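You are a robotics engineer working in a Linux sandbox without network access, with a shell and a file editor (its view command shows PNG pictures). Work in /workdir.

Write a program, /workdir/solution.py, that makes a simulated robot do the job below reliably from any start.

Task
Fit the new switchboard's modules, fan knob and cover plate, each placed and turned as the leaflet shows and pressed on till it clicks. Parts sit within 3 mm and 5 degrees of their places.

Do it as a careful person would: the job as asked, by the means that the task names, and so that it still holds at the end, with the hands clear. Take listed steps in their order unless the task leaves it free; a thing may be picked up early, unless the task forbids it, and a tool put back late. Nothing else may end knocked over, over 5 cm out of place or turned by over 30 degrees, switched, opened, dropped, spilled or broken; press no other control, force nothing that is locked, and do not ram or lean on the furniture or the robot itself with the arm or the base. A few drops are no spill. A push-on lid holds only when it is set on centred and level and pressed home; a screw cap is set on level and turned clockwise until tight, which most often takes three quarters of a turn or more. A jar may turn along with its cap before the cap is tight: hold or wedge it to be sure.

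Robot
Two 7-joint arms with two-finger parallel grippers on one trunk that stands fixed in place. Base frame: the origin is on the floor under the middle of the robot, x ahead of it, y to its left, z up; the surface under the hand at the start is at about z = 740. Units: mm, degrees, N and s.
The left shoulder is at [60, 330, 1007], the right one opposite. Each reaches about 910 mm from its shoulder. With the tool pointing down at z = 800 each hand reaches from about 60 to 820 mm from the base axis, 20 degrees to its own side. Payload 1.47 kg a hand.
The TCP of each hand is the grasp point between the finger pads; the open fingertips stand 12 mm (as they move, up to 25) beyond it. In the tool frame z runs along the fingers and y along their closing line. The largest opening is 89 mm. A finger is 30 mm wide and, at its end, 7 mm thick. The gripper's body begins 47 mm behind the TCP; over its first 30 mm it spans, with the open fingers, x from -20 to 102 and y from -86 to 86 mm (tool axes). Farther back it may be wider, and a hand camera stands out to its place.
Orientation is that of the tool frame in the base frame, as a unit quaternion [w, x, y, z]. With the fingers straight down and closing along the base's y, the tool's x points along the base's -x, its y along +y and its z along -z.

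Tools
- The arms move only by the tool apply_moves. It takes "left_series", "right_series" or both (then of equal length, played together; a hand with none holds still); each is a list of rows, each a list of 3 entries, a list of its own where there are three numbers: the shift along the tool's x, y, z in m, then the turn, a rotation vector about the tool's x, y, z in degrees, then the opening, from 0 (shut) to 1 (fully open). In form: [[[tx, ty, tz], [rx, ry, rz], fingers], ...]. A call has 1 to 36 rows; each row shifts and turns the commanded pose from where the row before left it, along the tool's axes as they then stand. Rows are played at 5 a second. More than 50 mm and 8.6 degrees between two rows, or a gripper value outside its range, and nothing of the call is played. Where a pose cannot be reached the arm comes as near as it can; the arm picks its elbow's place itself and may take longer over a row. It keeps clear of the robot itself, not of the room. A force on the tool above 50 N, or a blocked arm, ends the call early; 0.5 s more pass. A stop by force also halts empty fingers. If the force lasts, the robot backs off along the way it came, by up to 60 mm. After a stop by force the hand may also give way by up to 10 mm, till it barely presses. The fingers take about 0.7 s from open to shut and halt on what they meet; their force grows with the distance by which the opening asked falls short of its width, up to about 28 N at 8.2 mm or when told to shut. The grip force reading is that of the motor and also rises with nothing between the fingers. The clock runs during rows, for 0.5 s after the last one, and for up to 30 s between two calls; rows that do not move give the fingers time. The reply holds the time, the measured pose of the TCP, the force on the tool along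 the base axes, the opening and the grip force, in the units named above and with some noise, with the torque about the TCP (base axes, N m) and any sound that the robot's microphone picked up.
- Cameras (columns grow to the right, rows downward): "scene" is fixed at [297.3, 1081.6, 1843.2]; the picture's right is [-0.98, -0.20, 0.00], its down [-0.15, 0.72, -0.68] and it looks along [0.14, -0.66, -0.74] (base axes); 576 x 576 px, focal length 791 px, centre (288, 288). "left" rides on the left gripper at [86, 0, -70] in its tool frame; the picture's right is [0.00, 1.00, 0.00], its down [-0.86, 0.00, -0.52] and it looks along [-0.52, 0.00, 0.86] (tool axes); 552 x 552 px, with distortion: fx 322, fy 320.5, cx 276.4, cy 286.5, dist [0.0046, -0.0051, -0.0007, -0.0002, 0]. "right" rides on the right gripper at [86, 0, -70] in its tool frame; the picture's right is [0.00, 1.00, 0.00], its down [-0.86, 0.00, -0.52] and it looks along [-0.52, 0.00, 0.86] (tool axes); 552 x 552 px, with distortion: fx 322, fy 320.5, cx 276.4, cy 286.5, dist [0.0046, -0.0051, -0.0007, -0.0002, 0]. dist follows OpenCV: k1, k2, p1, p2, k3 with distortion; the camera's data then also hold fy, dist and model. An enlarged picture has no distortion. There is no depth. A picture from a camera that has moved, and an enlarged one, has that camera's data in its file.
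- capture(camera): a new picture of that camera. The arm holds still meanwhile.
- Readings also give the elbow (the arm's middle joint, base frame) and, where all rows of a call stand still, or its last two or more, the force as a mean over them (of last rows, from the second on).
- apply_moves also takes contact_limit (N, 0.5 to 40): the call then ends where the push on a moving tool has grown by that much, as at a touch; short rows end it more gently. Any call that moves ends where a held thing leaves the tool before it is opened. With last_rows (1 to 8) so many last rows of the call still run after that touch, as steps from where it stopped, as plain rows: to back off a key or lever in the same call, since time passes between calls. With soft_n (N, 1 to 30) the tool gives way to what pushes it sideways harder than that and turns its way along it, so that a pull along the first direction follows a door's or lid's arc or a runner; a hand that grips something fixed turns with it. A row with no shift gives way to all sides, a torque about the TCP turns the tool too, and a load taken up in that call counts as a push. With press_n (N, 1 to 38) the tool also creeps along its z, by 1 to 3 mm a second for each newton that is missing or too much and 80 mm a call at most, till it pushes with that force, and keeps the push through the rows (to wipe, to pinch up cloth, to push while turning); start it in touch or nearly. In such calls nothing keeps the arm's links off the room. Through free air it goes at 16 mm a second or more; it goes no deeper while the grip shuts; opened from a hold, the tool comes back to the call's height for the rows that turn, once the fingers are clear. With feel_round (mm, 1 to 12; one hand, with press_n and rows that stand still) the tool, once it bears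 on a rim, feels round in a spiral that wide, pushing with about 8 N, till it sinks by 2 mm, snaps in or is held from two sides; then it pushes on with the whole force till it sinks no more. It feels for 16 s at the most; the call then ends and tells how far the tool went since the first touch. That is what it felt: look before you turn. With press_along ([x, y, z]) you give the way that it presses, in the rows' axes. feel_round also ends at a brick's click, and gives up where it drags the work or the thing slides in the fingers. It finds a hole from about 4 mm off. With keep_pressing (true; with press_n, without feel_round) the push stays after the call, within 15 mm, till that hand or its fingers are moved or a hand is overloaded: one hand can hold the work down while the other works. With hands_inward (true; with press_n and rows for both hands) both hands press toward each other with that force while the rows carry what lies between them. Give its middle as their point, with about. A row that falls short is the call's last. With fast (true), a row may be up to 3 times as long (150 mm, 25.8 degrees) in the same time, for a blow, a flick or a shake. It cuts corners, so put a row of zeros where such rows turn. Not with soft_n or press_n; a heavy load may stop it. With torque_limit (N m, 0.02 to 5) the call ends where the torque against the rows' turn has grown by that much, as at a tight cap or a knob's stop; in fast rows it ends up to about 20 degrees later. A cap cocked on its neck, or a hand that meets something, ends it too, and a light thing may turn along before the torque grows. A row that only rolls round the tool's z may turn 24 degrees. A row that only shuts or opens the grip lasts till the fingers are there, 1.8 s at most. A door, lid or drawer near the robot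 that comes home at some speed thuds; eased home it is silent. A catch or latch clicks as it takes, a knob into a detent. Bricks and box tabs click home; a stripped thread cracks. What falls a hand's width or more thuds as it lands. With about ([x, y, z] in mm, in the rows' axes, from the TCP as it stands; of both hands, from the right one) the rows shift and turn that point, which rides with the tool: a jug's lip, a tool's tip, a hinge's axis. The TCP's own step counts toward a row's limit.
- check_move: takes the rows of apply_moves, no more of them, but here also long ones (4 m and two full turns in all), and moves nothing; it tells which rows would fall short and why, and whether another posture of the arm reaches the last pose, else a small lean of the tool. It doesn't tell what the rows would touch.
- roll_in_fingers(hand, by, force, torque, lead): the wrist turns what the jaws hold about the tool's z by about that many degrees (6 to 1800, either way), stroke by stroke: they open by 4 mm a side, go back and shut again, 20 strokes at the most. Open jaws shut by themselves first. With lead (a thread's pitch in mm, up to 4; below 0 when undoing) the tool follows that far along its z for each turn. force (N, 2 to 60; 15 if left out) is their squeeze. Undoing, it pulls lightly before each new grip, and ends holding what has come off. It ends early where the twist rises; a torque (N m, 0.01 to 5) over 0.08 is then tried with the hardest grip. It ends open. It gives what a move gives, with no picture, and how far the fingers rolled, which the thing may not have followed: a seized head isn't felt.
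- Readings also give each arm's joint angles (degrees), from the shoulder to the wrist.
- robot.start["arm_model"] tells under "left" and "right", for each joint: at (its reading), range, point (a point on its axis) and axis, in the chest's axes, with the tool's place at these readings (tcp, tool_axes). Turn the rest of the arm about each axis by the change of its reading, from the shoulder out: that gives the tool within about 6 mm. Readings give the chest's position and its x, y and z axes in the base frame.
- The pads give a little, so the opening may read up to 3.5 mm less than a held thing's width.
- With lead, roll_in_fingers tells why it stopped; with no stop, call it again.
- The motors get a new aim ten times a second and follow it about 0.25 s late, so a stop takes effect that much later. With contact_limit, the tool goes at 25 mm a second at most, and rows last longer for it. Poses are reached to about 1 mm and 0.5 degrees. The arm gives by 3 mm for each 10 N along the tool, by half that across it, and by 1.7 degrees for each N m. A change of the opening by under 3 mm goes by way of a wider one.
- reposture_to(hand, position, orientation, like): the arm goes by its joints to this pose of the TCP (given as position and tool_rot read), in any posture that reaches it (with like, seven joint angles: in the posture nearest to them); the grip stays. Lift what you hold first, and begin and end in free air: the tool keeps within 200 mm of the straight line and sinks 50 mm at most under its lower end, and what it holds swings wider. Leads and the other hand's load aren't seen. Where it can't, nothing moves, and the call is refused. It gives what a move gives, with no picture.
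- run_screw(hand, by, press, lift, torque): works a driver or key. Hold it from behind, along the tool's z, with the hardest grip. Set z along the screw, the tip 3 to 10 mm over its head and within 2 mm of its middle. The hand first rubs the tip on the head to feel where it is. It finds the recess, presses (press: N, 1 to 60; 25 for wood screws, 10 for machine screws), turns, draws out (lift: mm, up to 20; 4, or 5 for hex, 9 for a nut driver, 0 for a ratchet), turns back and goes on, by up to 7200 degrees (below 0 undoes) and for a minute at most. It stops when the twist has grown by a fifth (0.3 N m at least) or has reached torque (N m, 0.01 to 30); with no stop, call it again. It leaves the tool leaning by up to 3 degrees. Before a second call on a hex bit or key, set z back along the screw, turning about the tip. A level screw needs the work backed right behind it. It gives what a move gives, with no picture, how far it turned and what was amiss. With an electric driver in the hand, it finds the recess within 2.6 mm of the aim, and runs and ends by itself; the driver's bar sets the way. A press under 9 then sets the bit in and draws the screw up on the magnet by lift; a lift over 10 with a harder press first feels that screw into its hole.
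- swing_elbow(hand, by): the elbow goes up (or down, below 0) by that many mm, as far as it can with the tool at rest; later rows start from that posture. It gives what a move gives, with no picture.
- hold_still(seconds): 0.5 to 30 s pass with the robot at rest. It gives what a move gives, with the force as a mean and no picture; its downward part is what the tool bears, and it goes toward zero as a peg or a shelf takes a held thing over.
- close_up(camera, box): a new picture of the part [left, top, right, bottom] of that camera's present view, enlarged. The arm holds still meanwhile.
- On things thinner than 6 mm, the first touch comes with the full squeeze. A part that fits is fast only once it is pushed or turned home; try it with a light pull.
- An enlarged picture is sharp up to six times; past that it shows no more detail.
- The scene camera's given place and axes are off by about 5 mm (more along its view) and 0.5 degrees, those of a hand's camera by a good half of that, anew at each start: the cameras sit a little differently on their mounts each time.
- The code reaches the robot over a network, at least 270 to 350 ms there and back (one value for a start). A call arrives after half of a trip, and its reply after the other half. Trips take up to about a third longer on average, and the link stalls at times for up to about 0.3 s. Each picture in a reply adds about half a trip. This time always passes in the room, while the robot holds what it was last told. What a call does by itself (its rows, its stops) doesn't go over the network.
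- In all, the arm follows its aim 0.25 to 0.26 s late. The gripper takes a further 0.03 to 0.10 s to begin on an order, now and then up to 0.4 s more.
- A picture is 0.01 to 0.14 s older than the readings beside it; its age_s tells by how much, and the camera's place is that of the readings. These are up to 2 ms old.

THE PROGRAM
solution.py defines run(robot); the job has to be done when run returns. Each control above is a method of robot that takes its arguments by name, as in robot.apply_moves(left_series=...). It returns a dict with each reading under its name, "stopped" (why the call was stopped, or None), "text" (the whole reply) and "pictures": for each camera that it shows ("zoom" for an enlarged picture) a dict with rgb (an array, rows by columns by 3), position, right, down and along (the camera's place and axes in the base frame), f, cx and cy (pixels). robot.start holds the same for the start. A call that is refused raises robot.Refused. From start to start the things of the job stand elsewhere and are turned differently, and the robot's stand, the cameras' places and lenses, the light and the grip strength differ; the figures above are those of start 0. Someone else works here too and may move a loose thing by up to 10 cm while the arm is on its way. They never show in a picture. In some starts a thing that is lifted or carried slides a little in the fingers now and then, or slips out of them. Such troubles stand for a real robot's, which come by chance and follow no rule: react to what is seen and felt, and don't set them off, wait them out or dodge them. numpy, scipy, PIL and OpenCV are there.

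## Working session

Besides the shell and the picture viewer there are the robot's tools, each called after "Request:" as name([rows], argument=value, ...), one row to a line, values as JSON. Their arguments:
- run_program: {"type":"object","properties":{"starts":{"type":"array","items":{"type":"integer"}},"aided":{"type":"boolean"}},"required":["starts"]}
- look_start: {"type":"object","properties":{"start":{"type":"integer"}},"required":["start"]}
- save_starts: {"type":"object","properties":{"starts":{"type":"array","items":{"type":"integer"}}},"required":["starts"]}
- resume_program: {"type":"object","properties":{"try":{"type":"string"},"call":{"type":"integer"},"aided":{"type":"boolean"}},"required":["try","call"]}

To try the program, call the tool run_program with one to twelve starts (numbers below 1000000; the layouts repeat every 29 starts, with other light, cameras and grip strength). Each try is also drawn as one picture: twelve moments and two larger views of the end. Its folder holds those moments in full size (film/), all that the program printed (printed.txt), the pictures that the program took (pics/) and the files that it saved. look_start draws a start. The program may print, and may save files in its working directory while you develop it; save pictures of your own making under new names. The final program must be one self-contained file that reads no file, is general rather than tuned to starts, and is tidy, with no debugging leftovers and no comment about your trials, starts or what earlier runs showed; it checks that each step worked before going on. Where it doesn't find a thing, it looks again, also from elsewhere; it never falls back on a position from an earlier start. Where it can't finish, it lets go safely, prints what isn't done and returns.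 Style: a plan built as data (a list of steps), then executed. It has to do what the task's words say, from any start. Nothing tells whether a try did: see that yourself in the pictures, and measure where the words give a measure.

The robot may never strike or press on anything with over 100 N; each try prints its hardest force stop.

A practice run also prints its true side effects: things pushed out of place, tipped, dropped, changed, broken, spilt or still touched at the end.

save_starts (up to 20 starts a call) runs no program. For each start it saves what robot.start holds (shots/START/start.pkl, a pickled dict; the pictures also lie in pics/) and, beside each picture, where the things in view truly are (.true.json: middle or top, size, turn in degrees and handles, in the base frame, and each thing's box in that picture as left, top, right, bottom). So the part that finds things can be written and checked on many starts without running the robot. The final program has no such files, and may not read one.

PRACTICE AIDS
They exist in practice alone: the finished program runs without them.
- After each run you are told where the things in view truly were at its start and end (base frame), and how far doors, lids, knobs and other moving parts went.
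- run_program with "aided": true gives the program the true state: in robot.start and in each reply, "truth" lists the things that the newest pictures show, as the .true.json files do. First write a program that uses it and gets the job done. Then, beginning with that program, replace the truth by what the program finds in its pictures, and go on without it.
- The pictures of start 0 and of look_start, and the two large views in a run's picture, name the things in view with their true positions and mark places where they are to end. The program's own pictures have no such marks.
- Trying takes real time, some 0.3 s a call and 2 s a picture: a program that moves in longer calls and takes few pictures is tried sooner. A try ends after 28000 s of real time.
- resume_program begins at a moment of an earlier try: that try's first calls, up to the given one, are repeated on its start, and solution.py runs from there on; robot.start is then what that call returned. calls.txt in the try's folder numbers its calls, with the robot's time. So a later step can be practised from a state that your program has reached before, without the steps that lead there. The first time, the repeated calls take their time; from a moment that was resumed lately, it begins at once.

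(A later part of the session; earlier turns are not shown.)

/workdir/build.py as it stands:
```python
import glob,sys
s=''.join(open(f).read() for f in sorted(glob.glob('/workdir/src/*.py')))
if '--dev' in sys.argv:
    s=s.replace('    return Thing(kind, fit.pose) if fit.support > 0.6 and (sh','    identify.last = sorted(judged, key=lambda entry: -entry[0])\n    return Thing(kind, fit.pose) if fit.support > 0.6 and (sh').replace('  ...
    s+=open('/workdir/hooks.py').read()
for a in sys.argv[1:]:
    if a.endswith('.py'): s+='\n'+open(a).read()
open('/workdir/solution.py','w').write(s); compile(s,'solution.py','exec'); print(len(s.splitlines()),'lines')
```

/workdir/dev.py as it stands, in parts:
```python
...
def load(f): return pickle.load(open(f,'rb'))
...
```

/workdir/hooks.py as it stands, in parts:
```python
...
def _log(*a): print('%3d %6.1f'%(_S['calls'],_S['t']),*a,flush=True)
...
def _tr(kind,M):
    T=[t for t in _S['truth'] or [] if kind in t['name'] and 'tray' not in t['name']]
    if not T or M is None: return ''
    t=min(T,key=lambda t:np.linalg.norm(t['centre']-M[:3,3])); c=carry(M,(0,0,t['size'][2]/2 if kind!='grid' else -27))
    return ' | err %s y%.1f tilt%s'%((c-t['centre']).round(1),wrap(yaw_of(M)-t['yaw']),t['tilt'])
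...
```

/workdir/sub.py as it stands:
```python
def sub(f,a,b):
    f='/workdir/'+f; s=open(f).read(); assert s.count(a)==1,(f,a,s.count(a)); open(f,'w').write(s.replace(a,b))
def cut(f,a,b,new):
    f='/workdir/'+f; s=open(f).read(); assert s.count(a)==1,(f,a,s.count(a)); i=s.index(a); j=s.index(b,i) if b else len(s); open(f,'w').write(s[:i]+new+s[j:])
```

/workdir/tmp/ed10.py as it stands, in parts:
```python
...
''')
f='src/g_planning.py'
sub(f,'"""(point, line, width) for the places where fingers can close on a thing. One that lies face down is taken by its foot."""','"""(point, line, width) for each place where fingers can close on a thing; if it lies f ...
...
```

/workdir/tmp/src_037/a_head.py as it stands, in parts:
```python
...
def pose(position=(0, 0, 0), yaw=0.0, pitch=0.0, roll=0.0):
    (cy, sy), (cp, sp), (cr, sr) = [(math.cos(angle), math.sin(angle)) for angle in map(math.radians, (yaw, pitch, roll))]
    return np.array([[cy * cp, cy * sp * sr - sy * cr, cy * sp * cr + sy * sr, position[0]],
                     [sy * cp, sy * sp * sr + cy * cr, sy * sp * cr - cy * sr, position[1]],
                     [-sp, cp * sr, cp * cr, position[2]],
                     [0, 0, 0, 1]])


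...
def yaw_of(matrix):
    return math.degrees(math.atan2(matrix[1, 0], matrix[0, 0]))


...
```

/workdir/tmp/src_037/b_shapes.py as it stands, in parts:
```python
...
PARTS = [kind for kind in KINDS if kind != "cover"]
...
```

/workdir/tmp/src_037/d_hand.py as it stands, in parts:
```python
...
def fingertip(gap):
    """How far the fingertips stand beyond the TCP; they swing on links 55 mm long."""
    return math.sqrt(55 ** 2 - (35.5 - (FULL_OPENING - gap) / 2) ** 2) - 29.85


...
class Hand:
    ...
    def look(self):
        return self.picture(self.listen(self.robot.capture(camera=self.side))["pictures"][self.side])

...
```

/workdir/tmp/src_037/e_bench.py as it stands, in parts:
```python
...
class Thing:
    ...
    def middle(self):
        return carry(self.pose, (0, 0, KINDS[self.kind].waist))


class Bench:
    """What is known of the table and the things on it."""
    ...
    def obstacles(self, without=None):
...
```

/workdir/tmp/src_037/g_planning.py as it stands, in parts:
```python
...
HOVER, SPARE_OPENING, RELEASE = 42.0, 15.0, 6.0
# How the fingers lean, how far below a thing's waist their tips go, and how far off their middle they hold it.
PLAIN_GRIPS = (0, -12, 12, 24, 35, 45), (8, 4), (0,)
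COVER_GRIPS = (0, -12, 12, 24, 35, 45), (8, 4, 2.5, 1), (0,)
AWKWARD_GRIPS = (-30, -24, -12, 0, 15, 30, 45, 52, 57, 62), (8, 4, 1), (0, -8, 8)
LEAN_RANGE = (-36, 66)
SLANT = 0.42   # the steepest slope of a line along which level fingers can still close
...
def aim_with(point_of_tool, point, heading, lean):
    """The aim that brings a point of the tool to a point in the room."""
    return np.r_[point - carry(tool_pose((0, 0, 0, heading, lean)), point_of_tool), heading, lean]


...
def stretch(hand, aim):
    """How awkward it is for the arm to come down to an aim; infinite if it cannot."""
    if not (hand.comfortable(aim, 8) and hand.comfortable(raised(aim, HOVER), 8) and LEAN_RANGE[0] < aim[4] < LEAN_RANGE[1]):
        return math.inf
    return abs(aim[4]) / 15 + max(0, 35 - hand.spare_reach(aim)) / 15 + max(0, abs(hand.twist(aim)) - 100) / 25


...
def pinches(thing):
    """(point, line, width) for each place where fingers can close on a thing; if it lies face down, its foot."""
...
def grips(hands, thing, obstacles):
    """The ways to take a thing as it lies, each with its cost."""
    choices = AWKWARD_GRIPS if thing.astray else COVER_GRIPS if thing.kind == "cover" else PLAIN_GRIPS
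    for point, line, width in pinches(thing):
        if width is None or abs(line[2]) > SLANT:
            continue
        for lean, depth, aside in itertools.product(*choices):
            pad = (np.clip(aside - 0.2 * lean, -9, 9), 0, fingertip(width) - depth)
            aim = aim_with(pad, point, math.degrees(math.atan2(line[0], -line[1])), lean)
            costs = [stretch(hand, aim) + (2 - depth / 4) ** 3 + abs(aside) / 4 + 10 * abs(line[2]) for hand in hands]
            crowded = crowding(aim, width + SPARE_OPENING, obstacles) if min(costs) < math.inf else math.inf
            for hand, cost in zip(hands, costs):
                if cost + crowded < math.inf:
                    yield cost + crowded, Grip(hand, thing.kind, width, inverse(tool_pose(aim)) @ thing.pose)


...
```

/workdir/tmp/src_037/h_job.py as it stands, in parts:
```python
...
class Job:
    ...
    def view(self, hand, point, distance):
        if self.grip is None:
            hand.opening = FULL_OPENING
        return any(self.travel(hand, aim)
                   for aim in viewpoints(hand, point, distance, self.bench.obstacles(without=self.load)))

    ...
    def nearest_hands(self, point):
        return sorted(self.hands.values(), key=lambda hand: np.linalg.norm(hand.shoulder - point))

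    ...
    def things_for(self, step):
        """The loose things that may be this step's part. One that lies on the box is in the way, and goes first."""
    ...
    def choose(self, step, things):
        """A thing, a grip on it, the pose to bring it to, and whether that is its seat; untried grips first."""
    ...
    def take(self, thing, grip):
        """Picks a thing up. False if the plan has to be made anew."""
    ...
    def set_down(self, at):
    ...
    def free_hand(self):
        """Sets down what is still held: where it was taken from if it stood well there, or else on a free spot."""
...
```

View /workdir/runs/039_start5820/film.png

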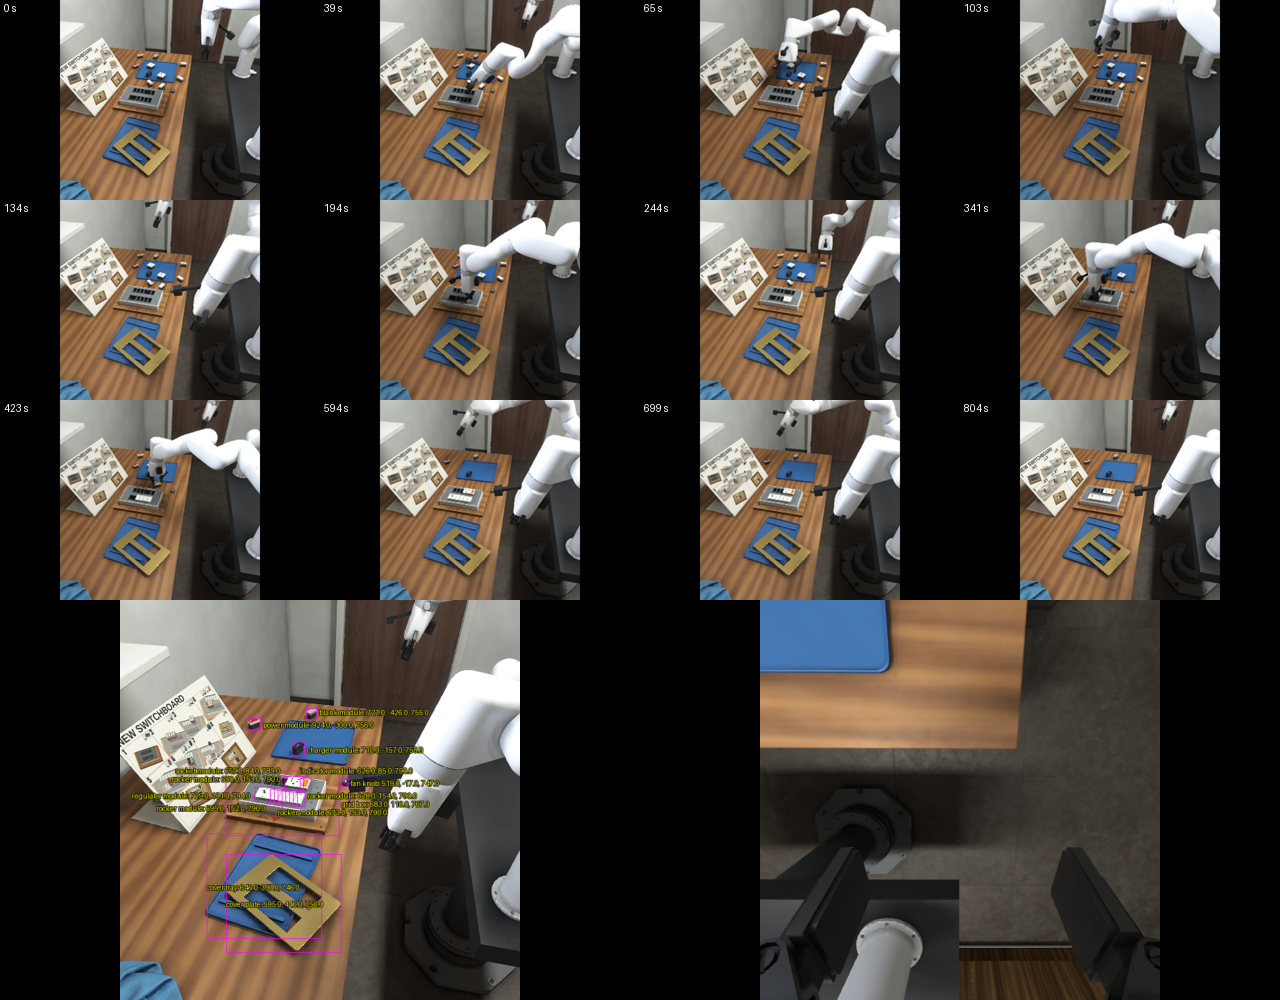

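```bash
cd /workdir; sed -n 1,112p src/e_bench.py; cat > tmp/r1.py <<'E'
from dev import *
class R: start=load('shots/20/start.pkl')
h=Hand(R,'right',Counter())
b=Bench(); b.box=pose((683,118,794),-2); b.leaflet=pose((900,400,740),-90); b.table=740
for kind in ('power','socket','knob'):
  print(kind)
  for r in range(800,921,10):
    row=''
    for yaw in range(0,91,9):
        t=Thing(kind,pose((60+r,-330,740),yaw),astray=True); b.things=[t]
        row+='%3d'%min(99,len(list(grips([h],t,b.obstacles()))))
    print(r,row)
    if not row.replace('0','').strip(): break
E
./py tmp/r1.py
```

```text
# ---------------------------------------------------------------- what stands where, and ways round it

TABLE_HEIGHT = 740.0
MAP_CENTRE, MAP_CELLS, MAP_CELL = np.array([300.0, 0, 0]), 190, 4
HAND_BODY = [block(46, 96, -77, -43), block(80, 124, -200, -68), block(72, 64, -125, -52, x=76), block(124, 124, -320, -200)]


def skin(solid, step):
    """Points all over a block."""
    low, high = solid.corners.min(axis=0), solid.corners.max(axis=0)
    ticks = [np.linspace(a, b, math.ceil((b - a) / step) + 1) for a, b in zip(low, high)]
    grid = np.array(list(itertools.product(*ticks)))
    return grid[(np.isclose(grid, low) | np.isclose(grid, high)).any(axis=1)]


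@functools.lru_cache(maxsize=None)
def hand_points(gap):
    fingers = finger_solids(gap)
    return np.concatenate([skin(solid, step)
                           for solid, step in zip(fingers + HAND_BODY, (5, 10, 15) * 2 + (20, 20, 20, 40))])


@functools.lru_cache(maxsize=None)
def bulk_points(kind):
    return np.concatenate([skin(solid, 12) for solid in KINDS[kind].bulk])


def clearance(aim, points, obstacles):
    points = carry(tool_pose(aim), points)
    return min(solid.distances(points).min() for solid in obstacles)


@dataclass(eq=False)
class Thing:
    kind: str
    pose: np.ndarray
    astray: bool = False   # it is tipped over or lies on the box, and has to be stood on the table first

    @property
    def middle(self):
        return carry(self.pose, (0, 0, KINDS[self.kind].waist))


class Bench:
    """What is known of the table and the things on it."""

    def __init__(self):
        self.table, self.box, self.leaflet = TABLE_HEIGHT, None, None
        self.things, self.trays, self.done = [], [], []
        self.wood, self.blue = np.zeros((2, 2 * MAP_CELLS + 1, 2 * MAP_CELLS + 1), np.uint8)
        self.edge = None

    def missing(self):
        """The kinds of which fewer are known than are still to be fitted."""
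        return list(self.wanted() - Counter(thing.kind for thing in self.things))

    def wanted(self):
        return Counter(step.kind for step in PLAN if step not in self.done)

    def add(self, thing):
        self.things = [other for other in self.things if np.linalg.norm(other.middle - thing.middle) > 15] + [thing]

    def seats(self, step):
        return [self.box @ pose(step.place, turn) for turn in KINDS[step.kind].turns]

    def in_mouth(self, step):
        """The thing that sits in this step's place and has only to be pressed, or None."""
        for thing, seat in itertools.product(self.things, self.seats(step)):
            centred = (abs(carry(inverse(seat), thing.pose[:3, 3])) < (3.5, 3.5, 18)).all()
            square = apart(seat, thing.pose)[1] < 6 or (step.kind == "knob" and thing.pose[2, 2] > 0.99)
            if thing.kind == step.kind and centred and square and not thing.astray:
                return thing
        return None

    def map_ground(self, picture):
        """Notes where the picture shows the bare table and the blue trays."""
        ground = picture.from_above(picture.ground, MAP_CENTRE + (0, 0, self.table), MAP_CELLS, MAP_CELL)[0]
        for layer, seen in ((self.wood, ground[..., 0]), (self.blue, ground[..., 1])):
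            layer |= cv2.morphologyEx((seen > 0.7).astype(np.uint8), cv2.MORPH_OPEN, np.ones((5, 5), np.uint8))
        patches = [patch for patch in patches_of(self.wood) if cv2.contourArea(patch) > 20000]
        self.edge = cv2.convexHull(np.concatenate(patches)) if patches else None
        closed = cv2.morphologyEx(self.blue * self.top(inset=0), cv2.MORPH_CLOSE, np.ones((9, 9), np.uint8))
        self.trays = [cv2.convexHull(patch) for patch in patches_of(closed) if cv2.contourArea(patch) > 8000]

    def top(self, inset):
        """The cells of the map that lie this far within the table's edge."""
        cells = np.zeros_like(self.wood)
        if self.edge is not None:
            cv2.fillConvexPoly(cells, np.int32((self.edge - MAP_CENTRE[:2]) / MAP_CELL + MAP_CELLS), 1)
        return cv2.erode(cells, np.ones((2 * round(inset / MAP_CELL) + 1,) * 2, np.uint8))

    def over_table(self, point):
        return self.edge is None or depth_in(self.edge, point) > 5

    def on_box(self, point):
        return self.box is not None and (abs(carry(inverse(self.box), point)[:2]) < (112, 73)).all()

    def off_base(self, point):
        """How far a point lies outside the box's wooden base, seen from above."""
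        return (abs(carry(inverse(self.box), point)) - BOX_BASE.corners.max(axis=0))[:2].max()

    def floor(self, point):
        """The height at which a part would stand at this point."""
        if self.on_box(point):
            return self.box[2, 3]
        if self.off_base(point) < 5:
            return self.table + BASE_HEIGHT
        return self.table + TRAY_FLOOR * any(depth_in(tray, point) > 0 for tray in self.trays)

    def standing(self, without=None):
        """What stands on the table, without one loose thing or fitted part."""
        solids = [] if self.leaflet is None else [LEAFLET.moved(self.leaflet @ pose((0, -12, 0)))]
power
800  45 45 45 61 91 82 92 61 45 45 45
810  45 45 45 55 61 72 64 55 45 45 45
820  45 45 45 46 36 72 36 48 45 45 45
830  44 42 39 36 36 52 36 36 39 43 44
840  37 36 36 36 34 11 34 36 36 37 38
850  36 36 36 36 25  0 25 36 36 36 36
860  36 36 34 27  6  0  7 28 36 36 36
870  32 29 25 15  0  0  0 17 28 31 32
880  17 17 10  0  0  0  0  0 11 20 22
890   0  0  0  0  0  0  0  0  0  0  0
socket
800  45 45 45 61 91 80 91 61 45 45 45
810  45 45 45 55 60 72 60 55 45 45 45
820  45 45 45 46 36 72 36 46 45 45 45
830  44 42 39 36 36 50 36 36 39 42 44
840  37 36 36 36 34  8 34 36 36 36 37
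850  36 36 36 36 25  0 25 36 36 36 36
860  36 36 34 27  6  0  6 27 34 36 36
870  32 29 25 15  0  0  0 15 25 29 32
880  17 17 10  0  0  0  0  0 10 17 17
890   0  0  0  0  0  0  0  0  0  0  0
knob
800  99 99 99 99 99 99 99 99 99 99 99
810  99 99 99 99 99 99 99 99 99 99 99
820  99 99 99 99 99 99 99 99 99 99 99
830  99 99 99 99 99 99 99 99 99 99 99
840  99 99 99 99 99 99 99 99 99 99 99
850  99 99 99 99 99 99 99 99 99 99 99
860  96 88 98 98 88 96 88 98 98 88 96
870  54 60 58 58 60 54 60 58 58 60 54
880  20 14 16 16 14 20 14 16 16 14 20
890   0  0  0  0  0  0  0  0  0  0  0
```

```bash
cd /workdir && cat > tmp/e3.py <<'E'
from sub import *
f='src/g_planning.py'
sub(f,'''# How the fingers lean, how far below a thing's waist their tips go, and how far off their middle they hold it.
PLAIN_GRIPS = (0, -12, 12, 24, 35, 45), (8, 4), (0,)
COVER_GRIPS = (0, -12, 12, 24, 35, 45), (8, 4, 2.5, 1), (0,)
AWKWARD_GRIPS = (-30, -24, -12, 0, 15, 30, 45, 52, 57, 62), (8, 4, 1), (0, -8, 8)
''','''# How the fingers lean, how far past a thing's waist their tips go, how far off their middle they hold it,
# and how askew they close on it.
PLAIN_GRIPS = (0, -12, 12, 24, 35, 45), (8, 4), (0,), (0,)
COVER_GRIPS = (0, -12, 12, 24, 35, 45), (8, 4, 2.5, 1), (0,), (0,)
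AWKWARD_GRIPS = (-30, -24, -12, 0, 15, 30, 45, 52, 57, 62), (8, 4, 1), (0, -8, 8), (0,)
FAR_GRIPS = (45, 52, 57, 62), (8, 4, 1, -3, -7), (0, -8, 8), (0, -12, 12, -24, 24, -36, 36)
FAR = 865.0   # so far from the shoulder, the hand cannot come square to every part
''')
sub(f,'''    choices = AWKWARD_GRIPS if thing.astray else COVER_GRIPS if thing.kind == "cover" else PLAIN_GRIPS
    for point, line, width in pinches(thing):
        if width is None or abs(line[2]) > SLANT:
            continue
        for lean, depth, aside in itertools.product(*choices):
            pad = (np.clip(aside - 0.2 * lean, -9, 9), 0, fingertip(width) - depth)
            aim = aim_with(pad, point, math.degrees(math.atan2(line[0], -line[1])), lean)
            costs = [stretch(hand, aim) + (2 - depth / 4) ** 3 + abs(aside) / 4 + 10 * abs(line[2]) for hand in hands]
''','''    if thing.astray:
        choices = FAR_GRIPS if all(math.dist(hand.shoulder, thing.middle) > FAR for hand in hands) else AWKWARD_GRIPS
    else:
        choices = COVER_GRIPS if thing.kind == "cover" else PLAIN_GRIPS
    for point, line, across in pinches(thing):
        if across is None or abs(line[2]) > SLANT:
            continue
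        for lean, depth, aside, skew in itertools.product(*choices):
            width = across + 0.6 * abs(skew)
            pad = (np.clip(aside - 0.2 * lean, -9, 9), 0, fingertip(width) - depth)
            aim = aim_with(pad, point, math.degrees(math.atan2(line[0], -line[1])) + skew, lean)
            unsure = (2 - depth / 4) ** 3 + abs(aside) / 4 + abs(skew) / 3 + 10 * abs(line[2])
            costs = [stretch(hand, aim) + unsure for hand in hands]
''')
E
./py tmp/e3.py; sed -i 's/range(800,921,10)/range(820,921,10)/' tmp/r1.py; time ./py tmp/r1.py | head -24; cat > tmp/x12.py <<'E'
import random
_co=Job.carry_out
def _carry(job,step):
    """Forces a skewed far grip on each of the first parts."""
    global FAR,FAR_GRIPS
    b=job.bench; rnd=random.Random(int(b.box[0,3]*1000)+len(b.done))
    if abs(yaw_of(b.box)+2)>3 and step.kind in PARTS:
        keep=FAR,FAR_GRIPS; s=rnd.choice([12,24,36]); d=rnd.choice([8,4,1,1,-3,-7])
        FAR,FAR_GRIPS=0,((57,62),(d,),(0,-8,8),(-s,s))
        things=sorted(job.things_for(step),key=lambda t:-t.middle[0])[:1]; thing=things[0]; thing.astray=True; job.tried=[]
        if list(grips(list(job.hands.values()),thing,b.obstacles())):
            _log('SKEW',step.kind,s,'depth',d,thing.middle)
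            try:
                t,grip,at,seat=job.choose(step,things)
                if job.take(t,grip): job.set_down(at)
            except Trouble as e:
                _log('TROUBLE',e); FAR,FAR_GRIPS=keep; job.free_hand()
            h=job.nearest_hands(thing.middle)[0]; job.view(h,thing.middle,380); h.look(); _log('RESULT',_tr(thing.kind,thing.pose))
        thing.astray=False; FAR,FAR_GRIPS=keep
    _co(job,step)
Job.carry_out=_carry
E
python3 build.py --dev tmp/x12.py
```

```text
power
820  45 45 45 46 36 72 36 48 45 45 45
830  44 42 39 36 36 52 36 36 39 43 44
840  99 99 99 99 99 99 99 99 99 99 99
850  99 99 99 99 99 99 99 99 99 99 99
860  99 99 99 99 99 99 99 99 99 99 99
870  99 99 99 99 99 99 99 99 99 99 99
880  99 99 99 97 94 99 99 99 99 99 99
890  23 23 18 14 12 18 21 31 33 36 37
900   0  0  0  0  0  0  0  0  0  0  0
socket
820  45 45 45 46 36 72 36 46 45 45 45
830  44 42 39 36 36 50 36 36 39 42 44
840  99 99 99 99 99 99 99 99 99 99 99
850  99 99 99 99 99 99 99 99 99 99 99
860  99 99 99 99 99 99 99 99 99 99 99
870  99 99 99 99 99 99 99 99 99 99 99
880  99 99 99 93 81 82 81 93 99 99 99
890  23 23 18 14  8  8  8 14 18 23 23
900   0  0  0  0  0  0  0  0  0  0  0
knob
820  99 99 99 99 99 99 99 99 99 99 99
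830  99 99 99 99 99 99 99 99 99 99 99
840  99 99 99 99 99 99 99 99 99 99 99
1975 lines
real	1m45.131s
user	1m44.262s
sys	0m0.122s
```

```bash
cd /workdir && ls && cat tmp/x12.py && cat build.py && md5sum solution.py tmp/final_v2.py && diff -r src tmp/src_037; wc -l src/*
```

```text
base.py
build.py
dev.py
dump.py
exp.py
fit.py
hooks.py
lg
mont.py
mv.py
pics
py
runs
shots
solution.py
src
start0
stitch.py
sub.py
tmp
util.py
import random
_co=Job.carry_out
def _carry(job,step):
    """Forces a skewed far grip on each of the first parts."""
    global FAR,FAR_GRIPS
    b=job.bench; rnd=random.Random(int(b.box[0,3]*1000)+len(b.done))
    if abs(yaw_of(b.box)+2)>3 and step.kind in PARTS:
        keep=FAR,FAR_GRIPS; s=rnd.choice([12,24,36]); d=rnd.choice([8,4,1,1,-3,-7])
        FAR,FAR_GRIPS=0,((57,62),(d,),(0,-8,8),(-s,s))
        things=sorted(job.things_for(step),key=lambda t:-t.middle[0])[:1]; thing=things[0]; thing.astray=True; job.tried=[]
        if list(grips(list(job.hands.values()),thing,b.obstacles())):
            _log('SKEW',step.kind,s,'depth',d,thing.middle)
            try:
                t,grip,at,seat=job.choose(step,things)
                if job.take(t,grip): job.set_down(at)
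            except Trouble as e:
                _log('TROUBLE',e); FAR,FAR_GRIPS=keep; job.free_hand()
            h=job.nearest_hands(thing.middle)[0]; job.view(h,thing.middle,380); h.look(); _log('RESULT',_tr(thing.kind,thing.pose))
        thing.astray=False; FAR,FAR_GRIPS=keep
    _co(job,step)
Job.carry_out=_carry
import glob,sys
s=''.join(open(f).read() for f in sorted(glob.glob('/workdir/src/*.py')))
if '--dev' in sys.argv:
    s=s.replace('    return Thing(kind, fit.pose) if fit.support > 0.6 and (sh','    identify.last = sorted(judged, key=lambda entry: -entry[0])\n    return Thing(kind, fit.pose) if fit.support > 0.6 and (sh').replace('    return Thing(kind, fit.pose, astray=True)','    examine.last = sorted(judged, key=lambda entry: -entry[0])\n    return Thing(kind, fit.pose, astray=True)')
    s+=open('/workdir/hooks.py').read()
for a in sys.argv[1:]:
    if a.endswith('.py'): s+='\n'+open(a).read()
open('/workdir/solution.py','w').write(s); compile(s,'solution.py','exec'); print(len(s.splitlines()),'lines')
739d9c3341e316b90c3435739a4e3c0d  solution.py
19428fe105ecc6e9c6e06c1bb6c5e163  tmp/final_v2.py
diff -r src/g_planning.py tmp/src_037/g_planning.py
4,10c4,7
< # How the fingers lean, how far past a thing's waist their tips go, how far off their middle they hold it,
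< # and how askew they close on it.
< PLAIN_GRIPS = (0, -12, 12, 24, 35, 45), (8, 4), (0,), (0,)
< COVER_GRIPS = (0, -12, 12, 24, 35, 45), (8, 4, 2.5, 1), (0,), (0,)
< AWKWARD_GRIPS = (-30, -24, -12, 0, 15, 30, 45, 52, 57, 62), (8, 4, 1), (0, -8, 8), (0,)
< FAR_GRIPS = (45, 52, 57, 62), (8, 4, 1, -3, -7), (0, -8, 8), (0, -12, 12, -24, 24, -36, 36)
< FAR = 865.0   # so far from the shoulder, the hand cannot come square to every part
---
> # How the fingers lean, how far below a thing's waist their tips go, and how far off their middle they hold it.
> PLAIN_GRIPS = (0, -12, 12, 24, 35, 45), (8, 4), (0,)
> COVER_GRIPS = (0, -12, 12, 24, 35, 45), (8, 4, 2.5, 1), (0,)
> AWKWARD_GRIPS = (-30, -24, -12, 0, 15, 30, 45, 52, 57, 62), (8, 4, 1), (0, -8, 8)
104,109c101,103
<     if thing.astray:
<         choices = FAR_GRIPS if all(math.dist(hand.shoulder, thing.middle) > FAR for hand in hands) else AWKWARD_GRIPS
<     else:
<         choices = COVER_GRIPS if thing.kind == "cover" else PLAIN_GRIPS
<     for point, line, across in pinches(thing):
<         if across is None or abs(line[2]) > SLANT:
---
>     choices = AWKWARD_GRIPS if thing.astray else COVER_GRIPS if thing.kind == "cover" else PLAIN_GRIPS
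>     for point, line, width in pinches(thing):
>         if width is None or abs(line[2]) > SLANT:
111,112c105
<         for lean, depth, aside, skew in itertools.product(*choices):
<             width = across + 0.6 * abs(skew)
---
>         for lean, depth, aside in itertools.product(*choices):
114,116c107,108
<             aim = aim_with(pad, point, math.degrees(math.atan2(line[0], -line[1])) + skew, lean)
<             unsure = (2 - depth / 4) ** 3 + abs(aside) / 4 + abs(skew) / 3 + 10 * abs(line[2])
<             costs = [stretch(hand, aim) + unsure for hand in hands]
---
>             aim = aim_with(pad, point, math.degrees(math.atan2(line[0], -line[1])), lean)
>             costs = [stretch(hand, aim) + (2 - depth / 4) ** 3 + abs(aside) / 4 + 10 * abs(line[2]) for hand in hands]
   85 src/a_head.py
  143 src/b_shapes.py
  277 src/c_vision.py
  209 src/d_hand.py
  154 src/e_bench.py
  260 src/f_finding.py
  209 src/g_planning.py
  537 src/h_job.py
 1874 total
```

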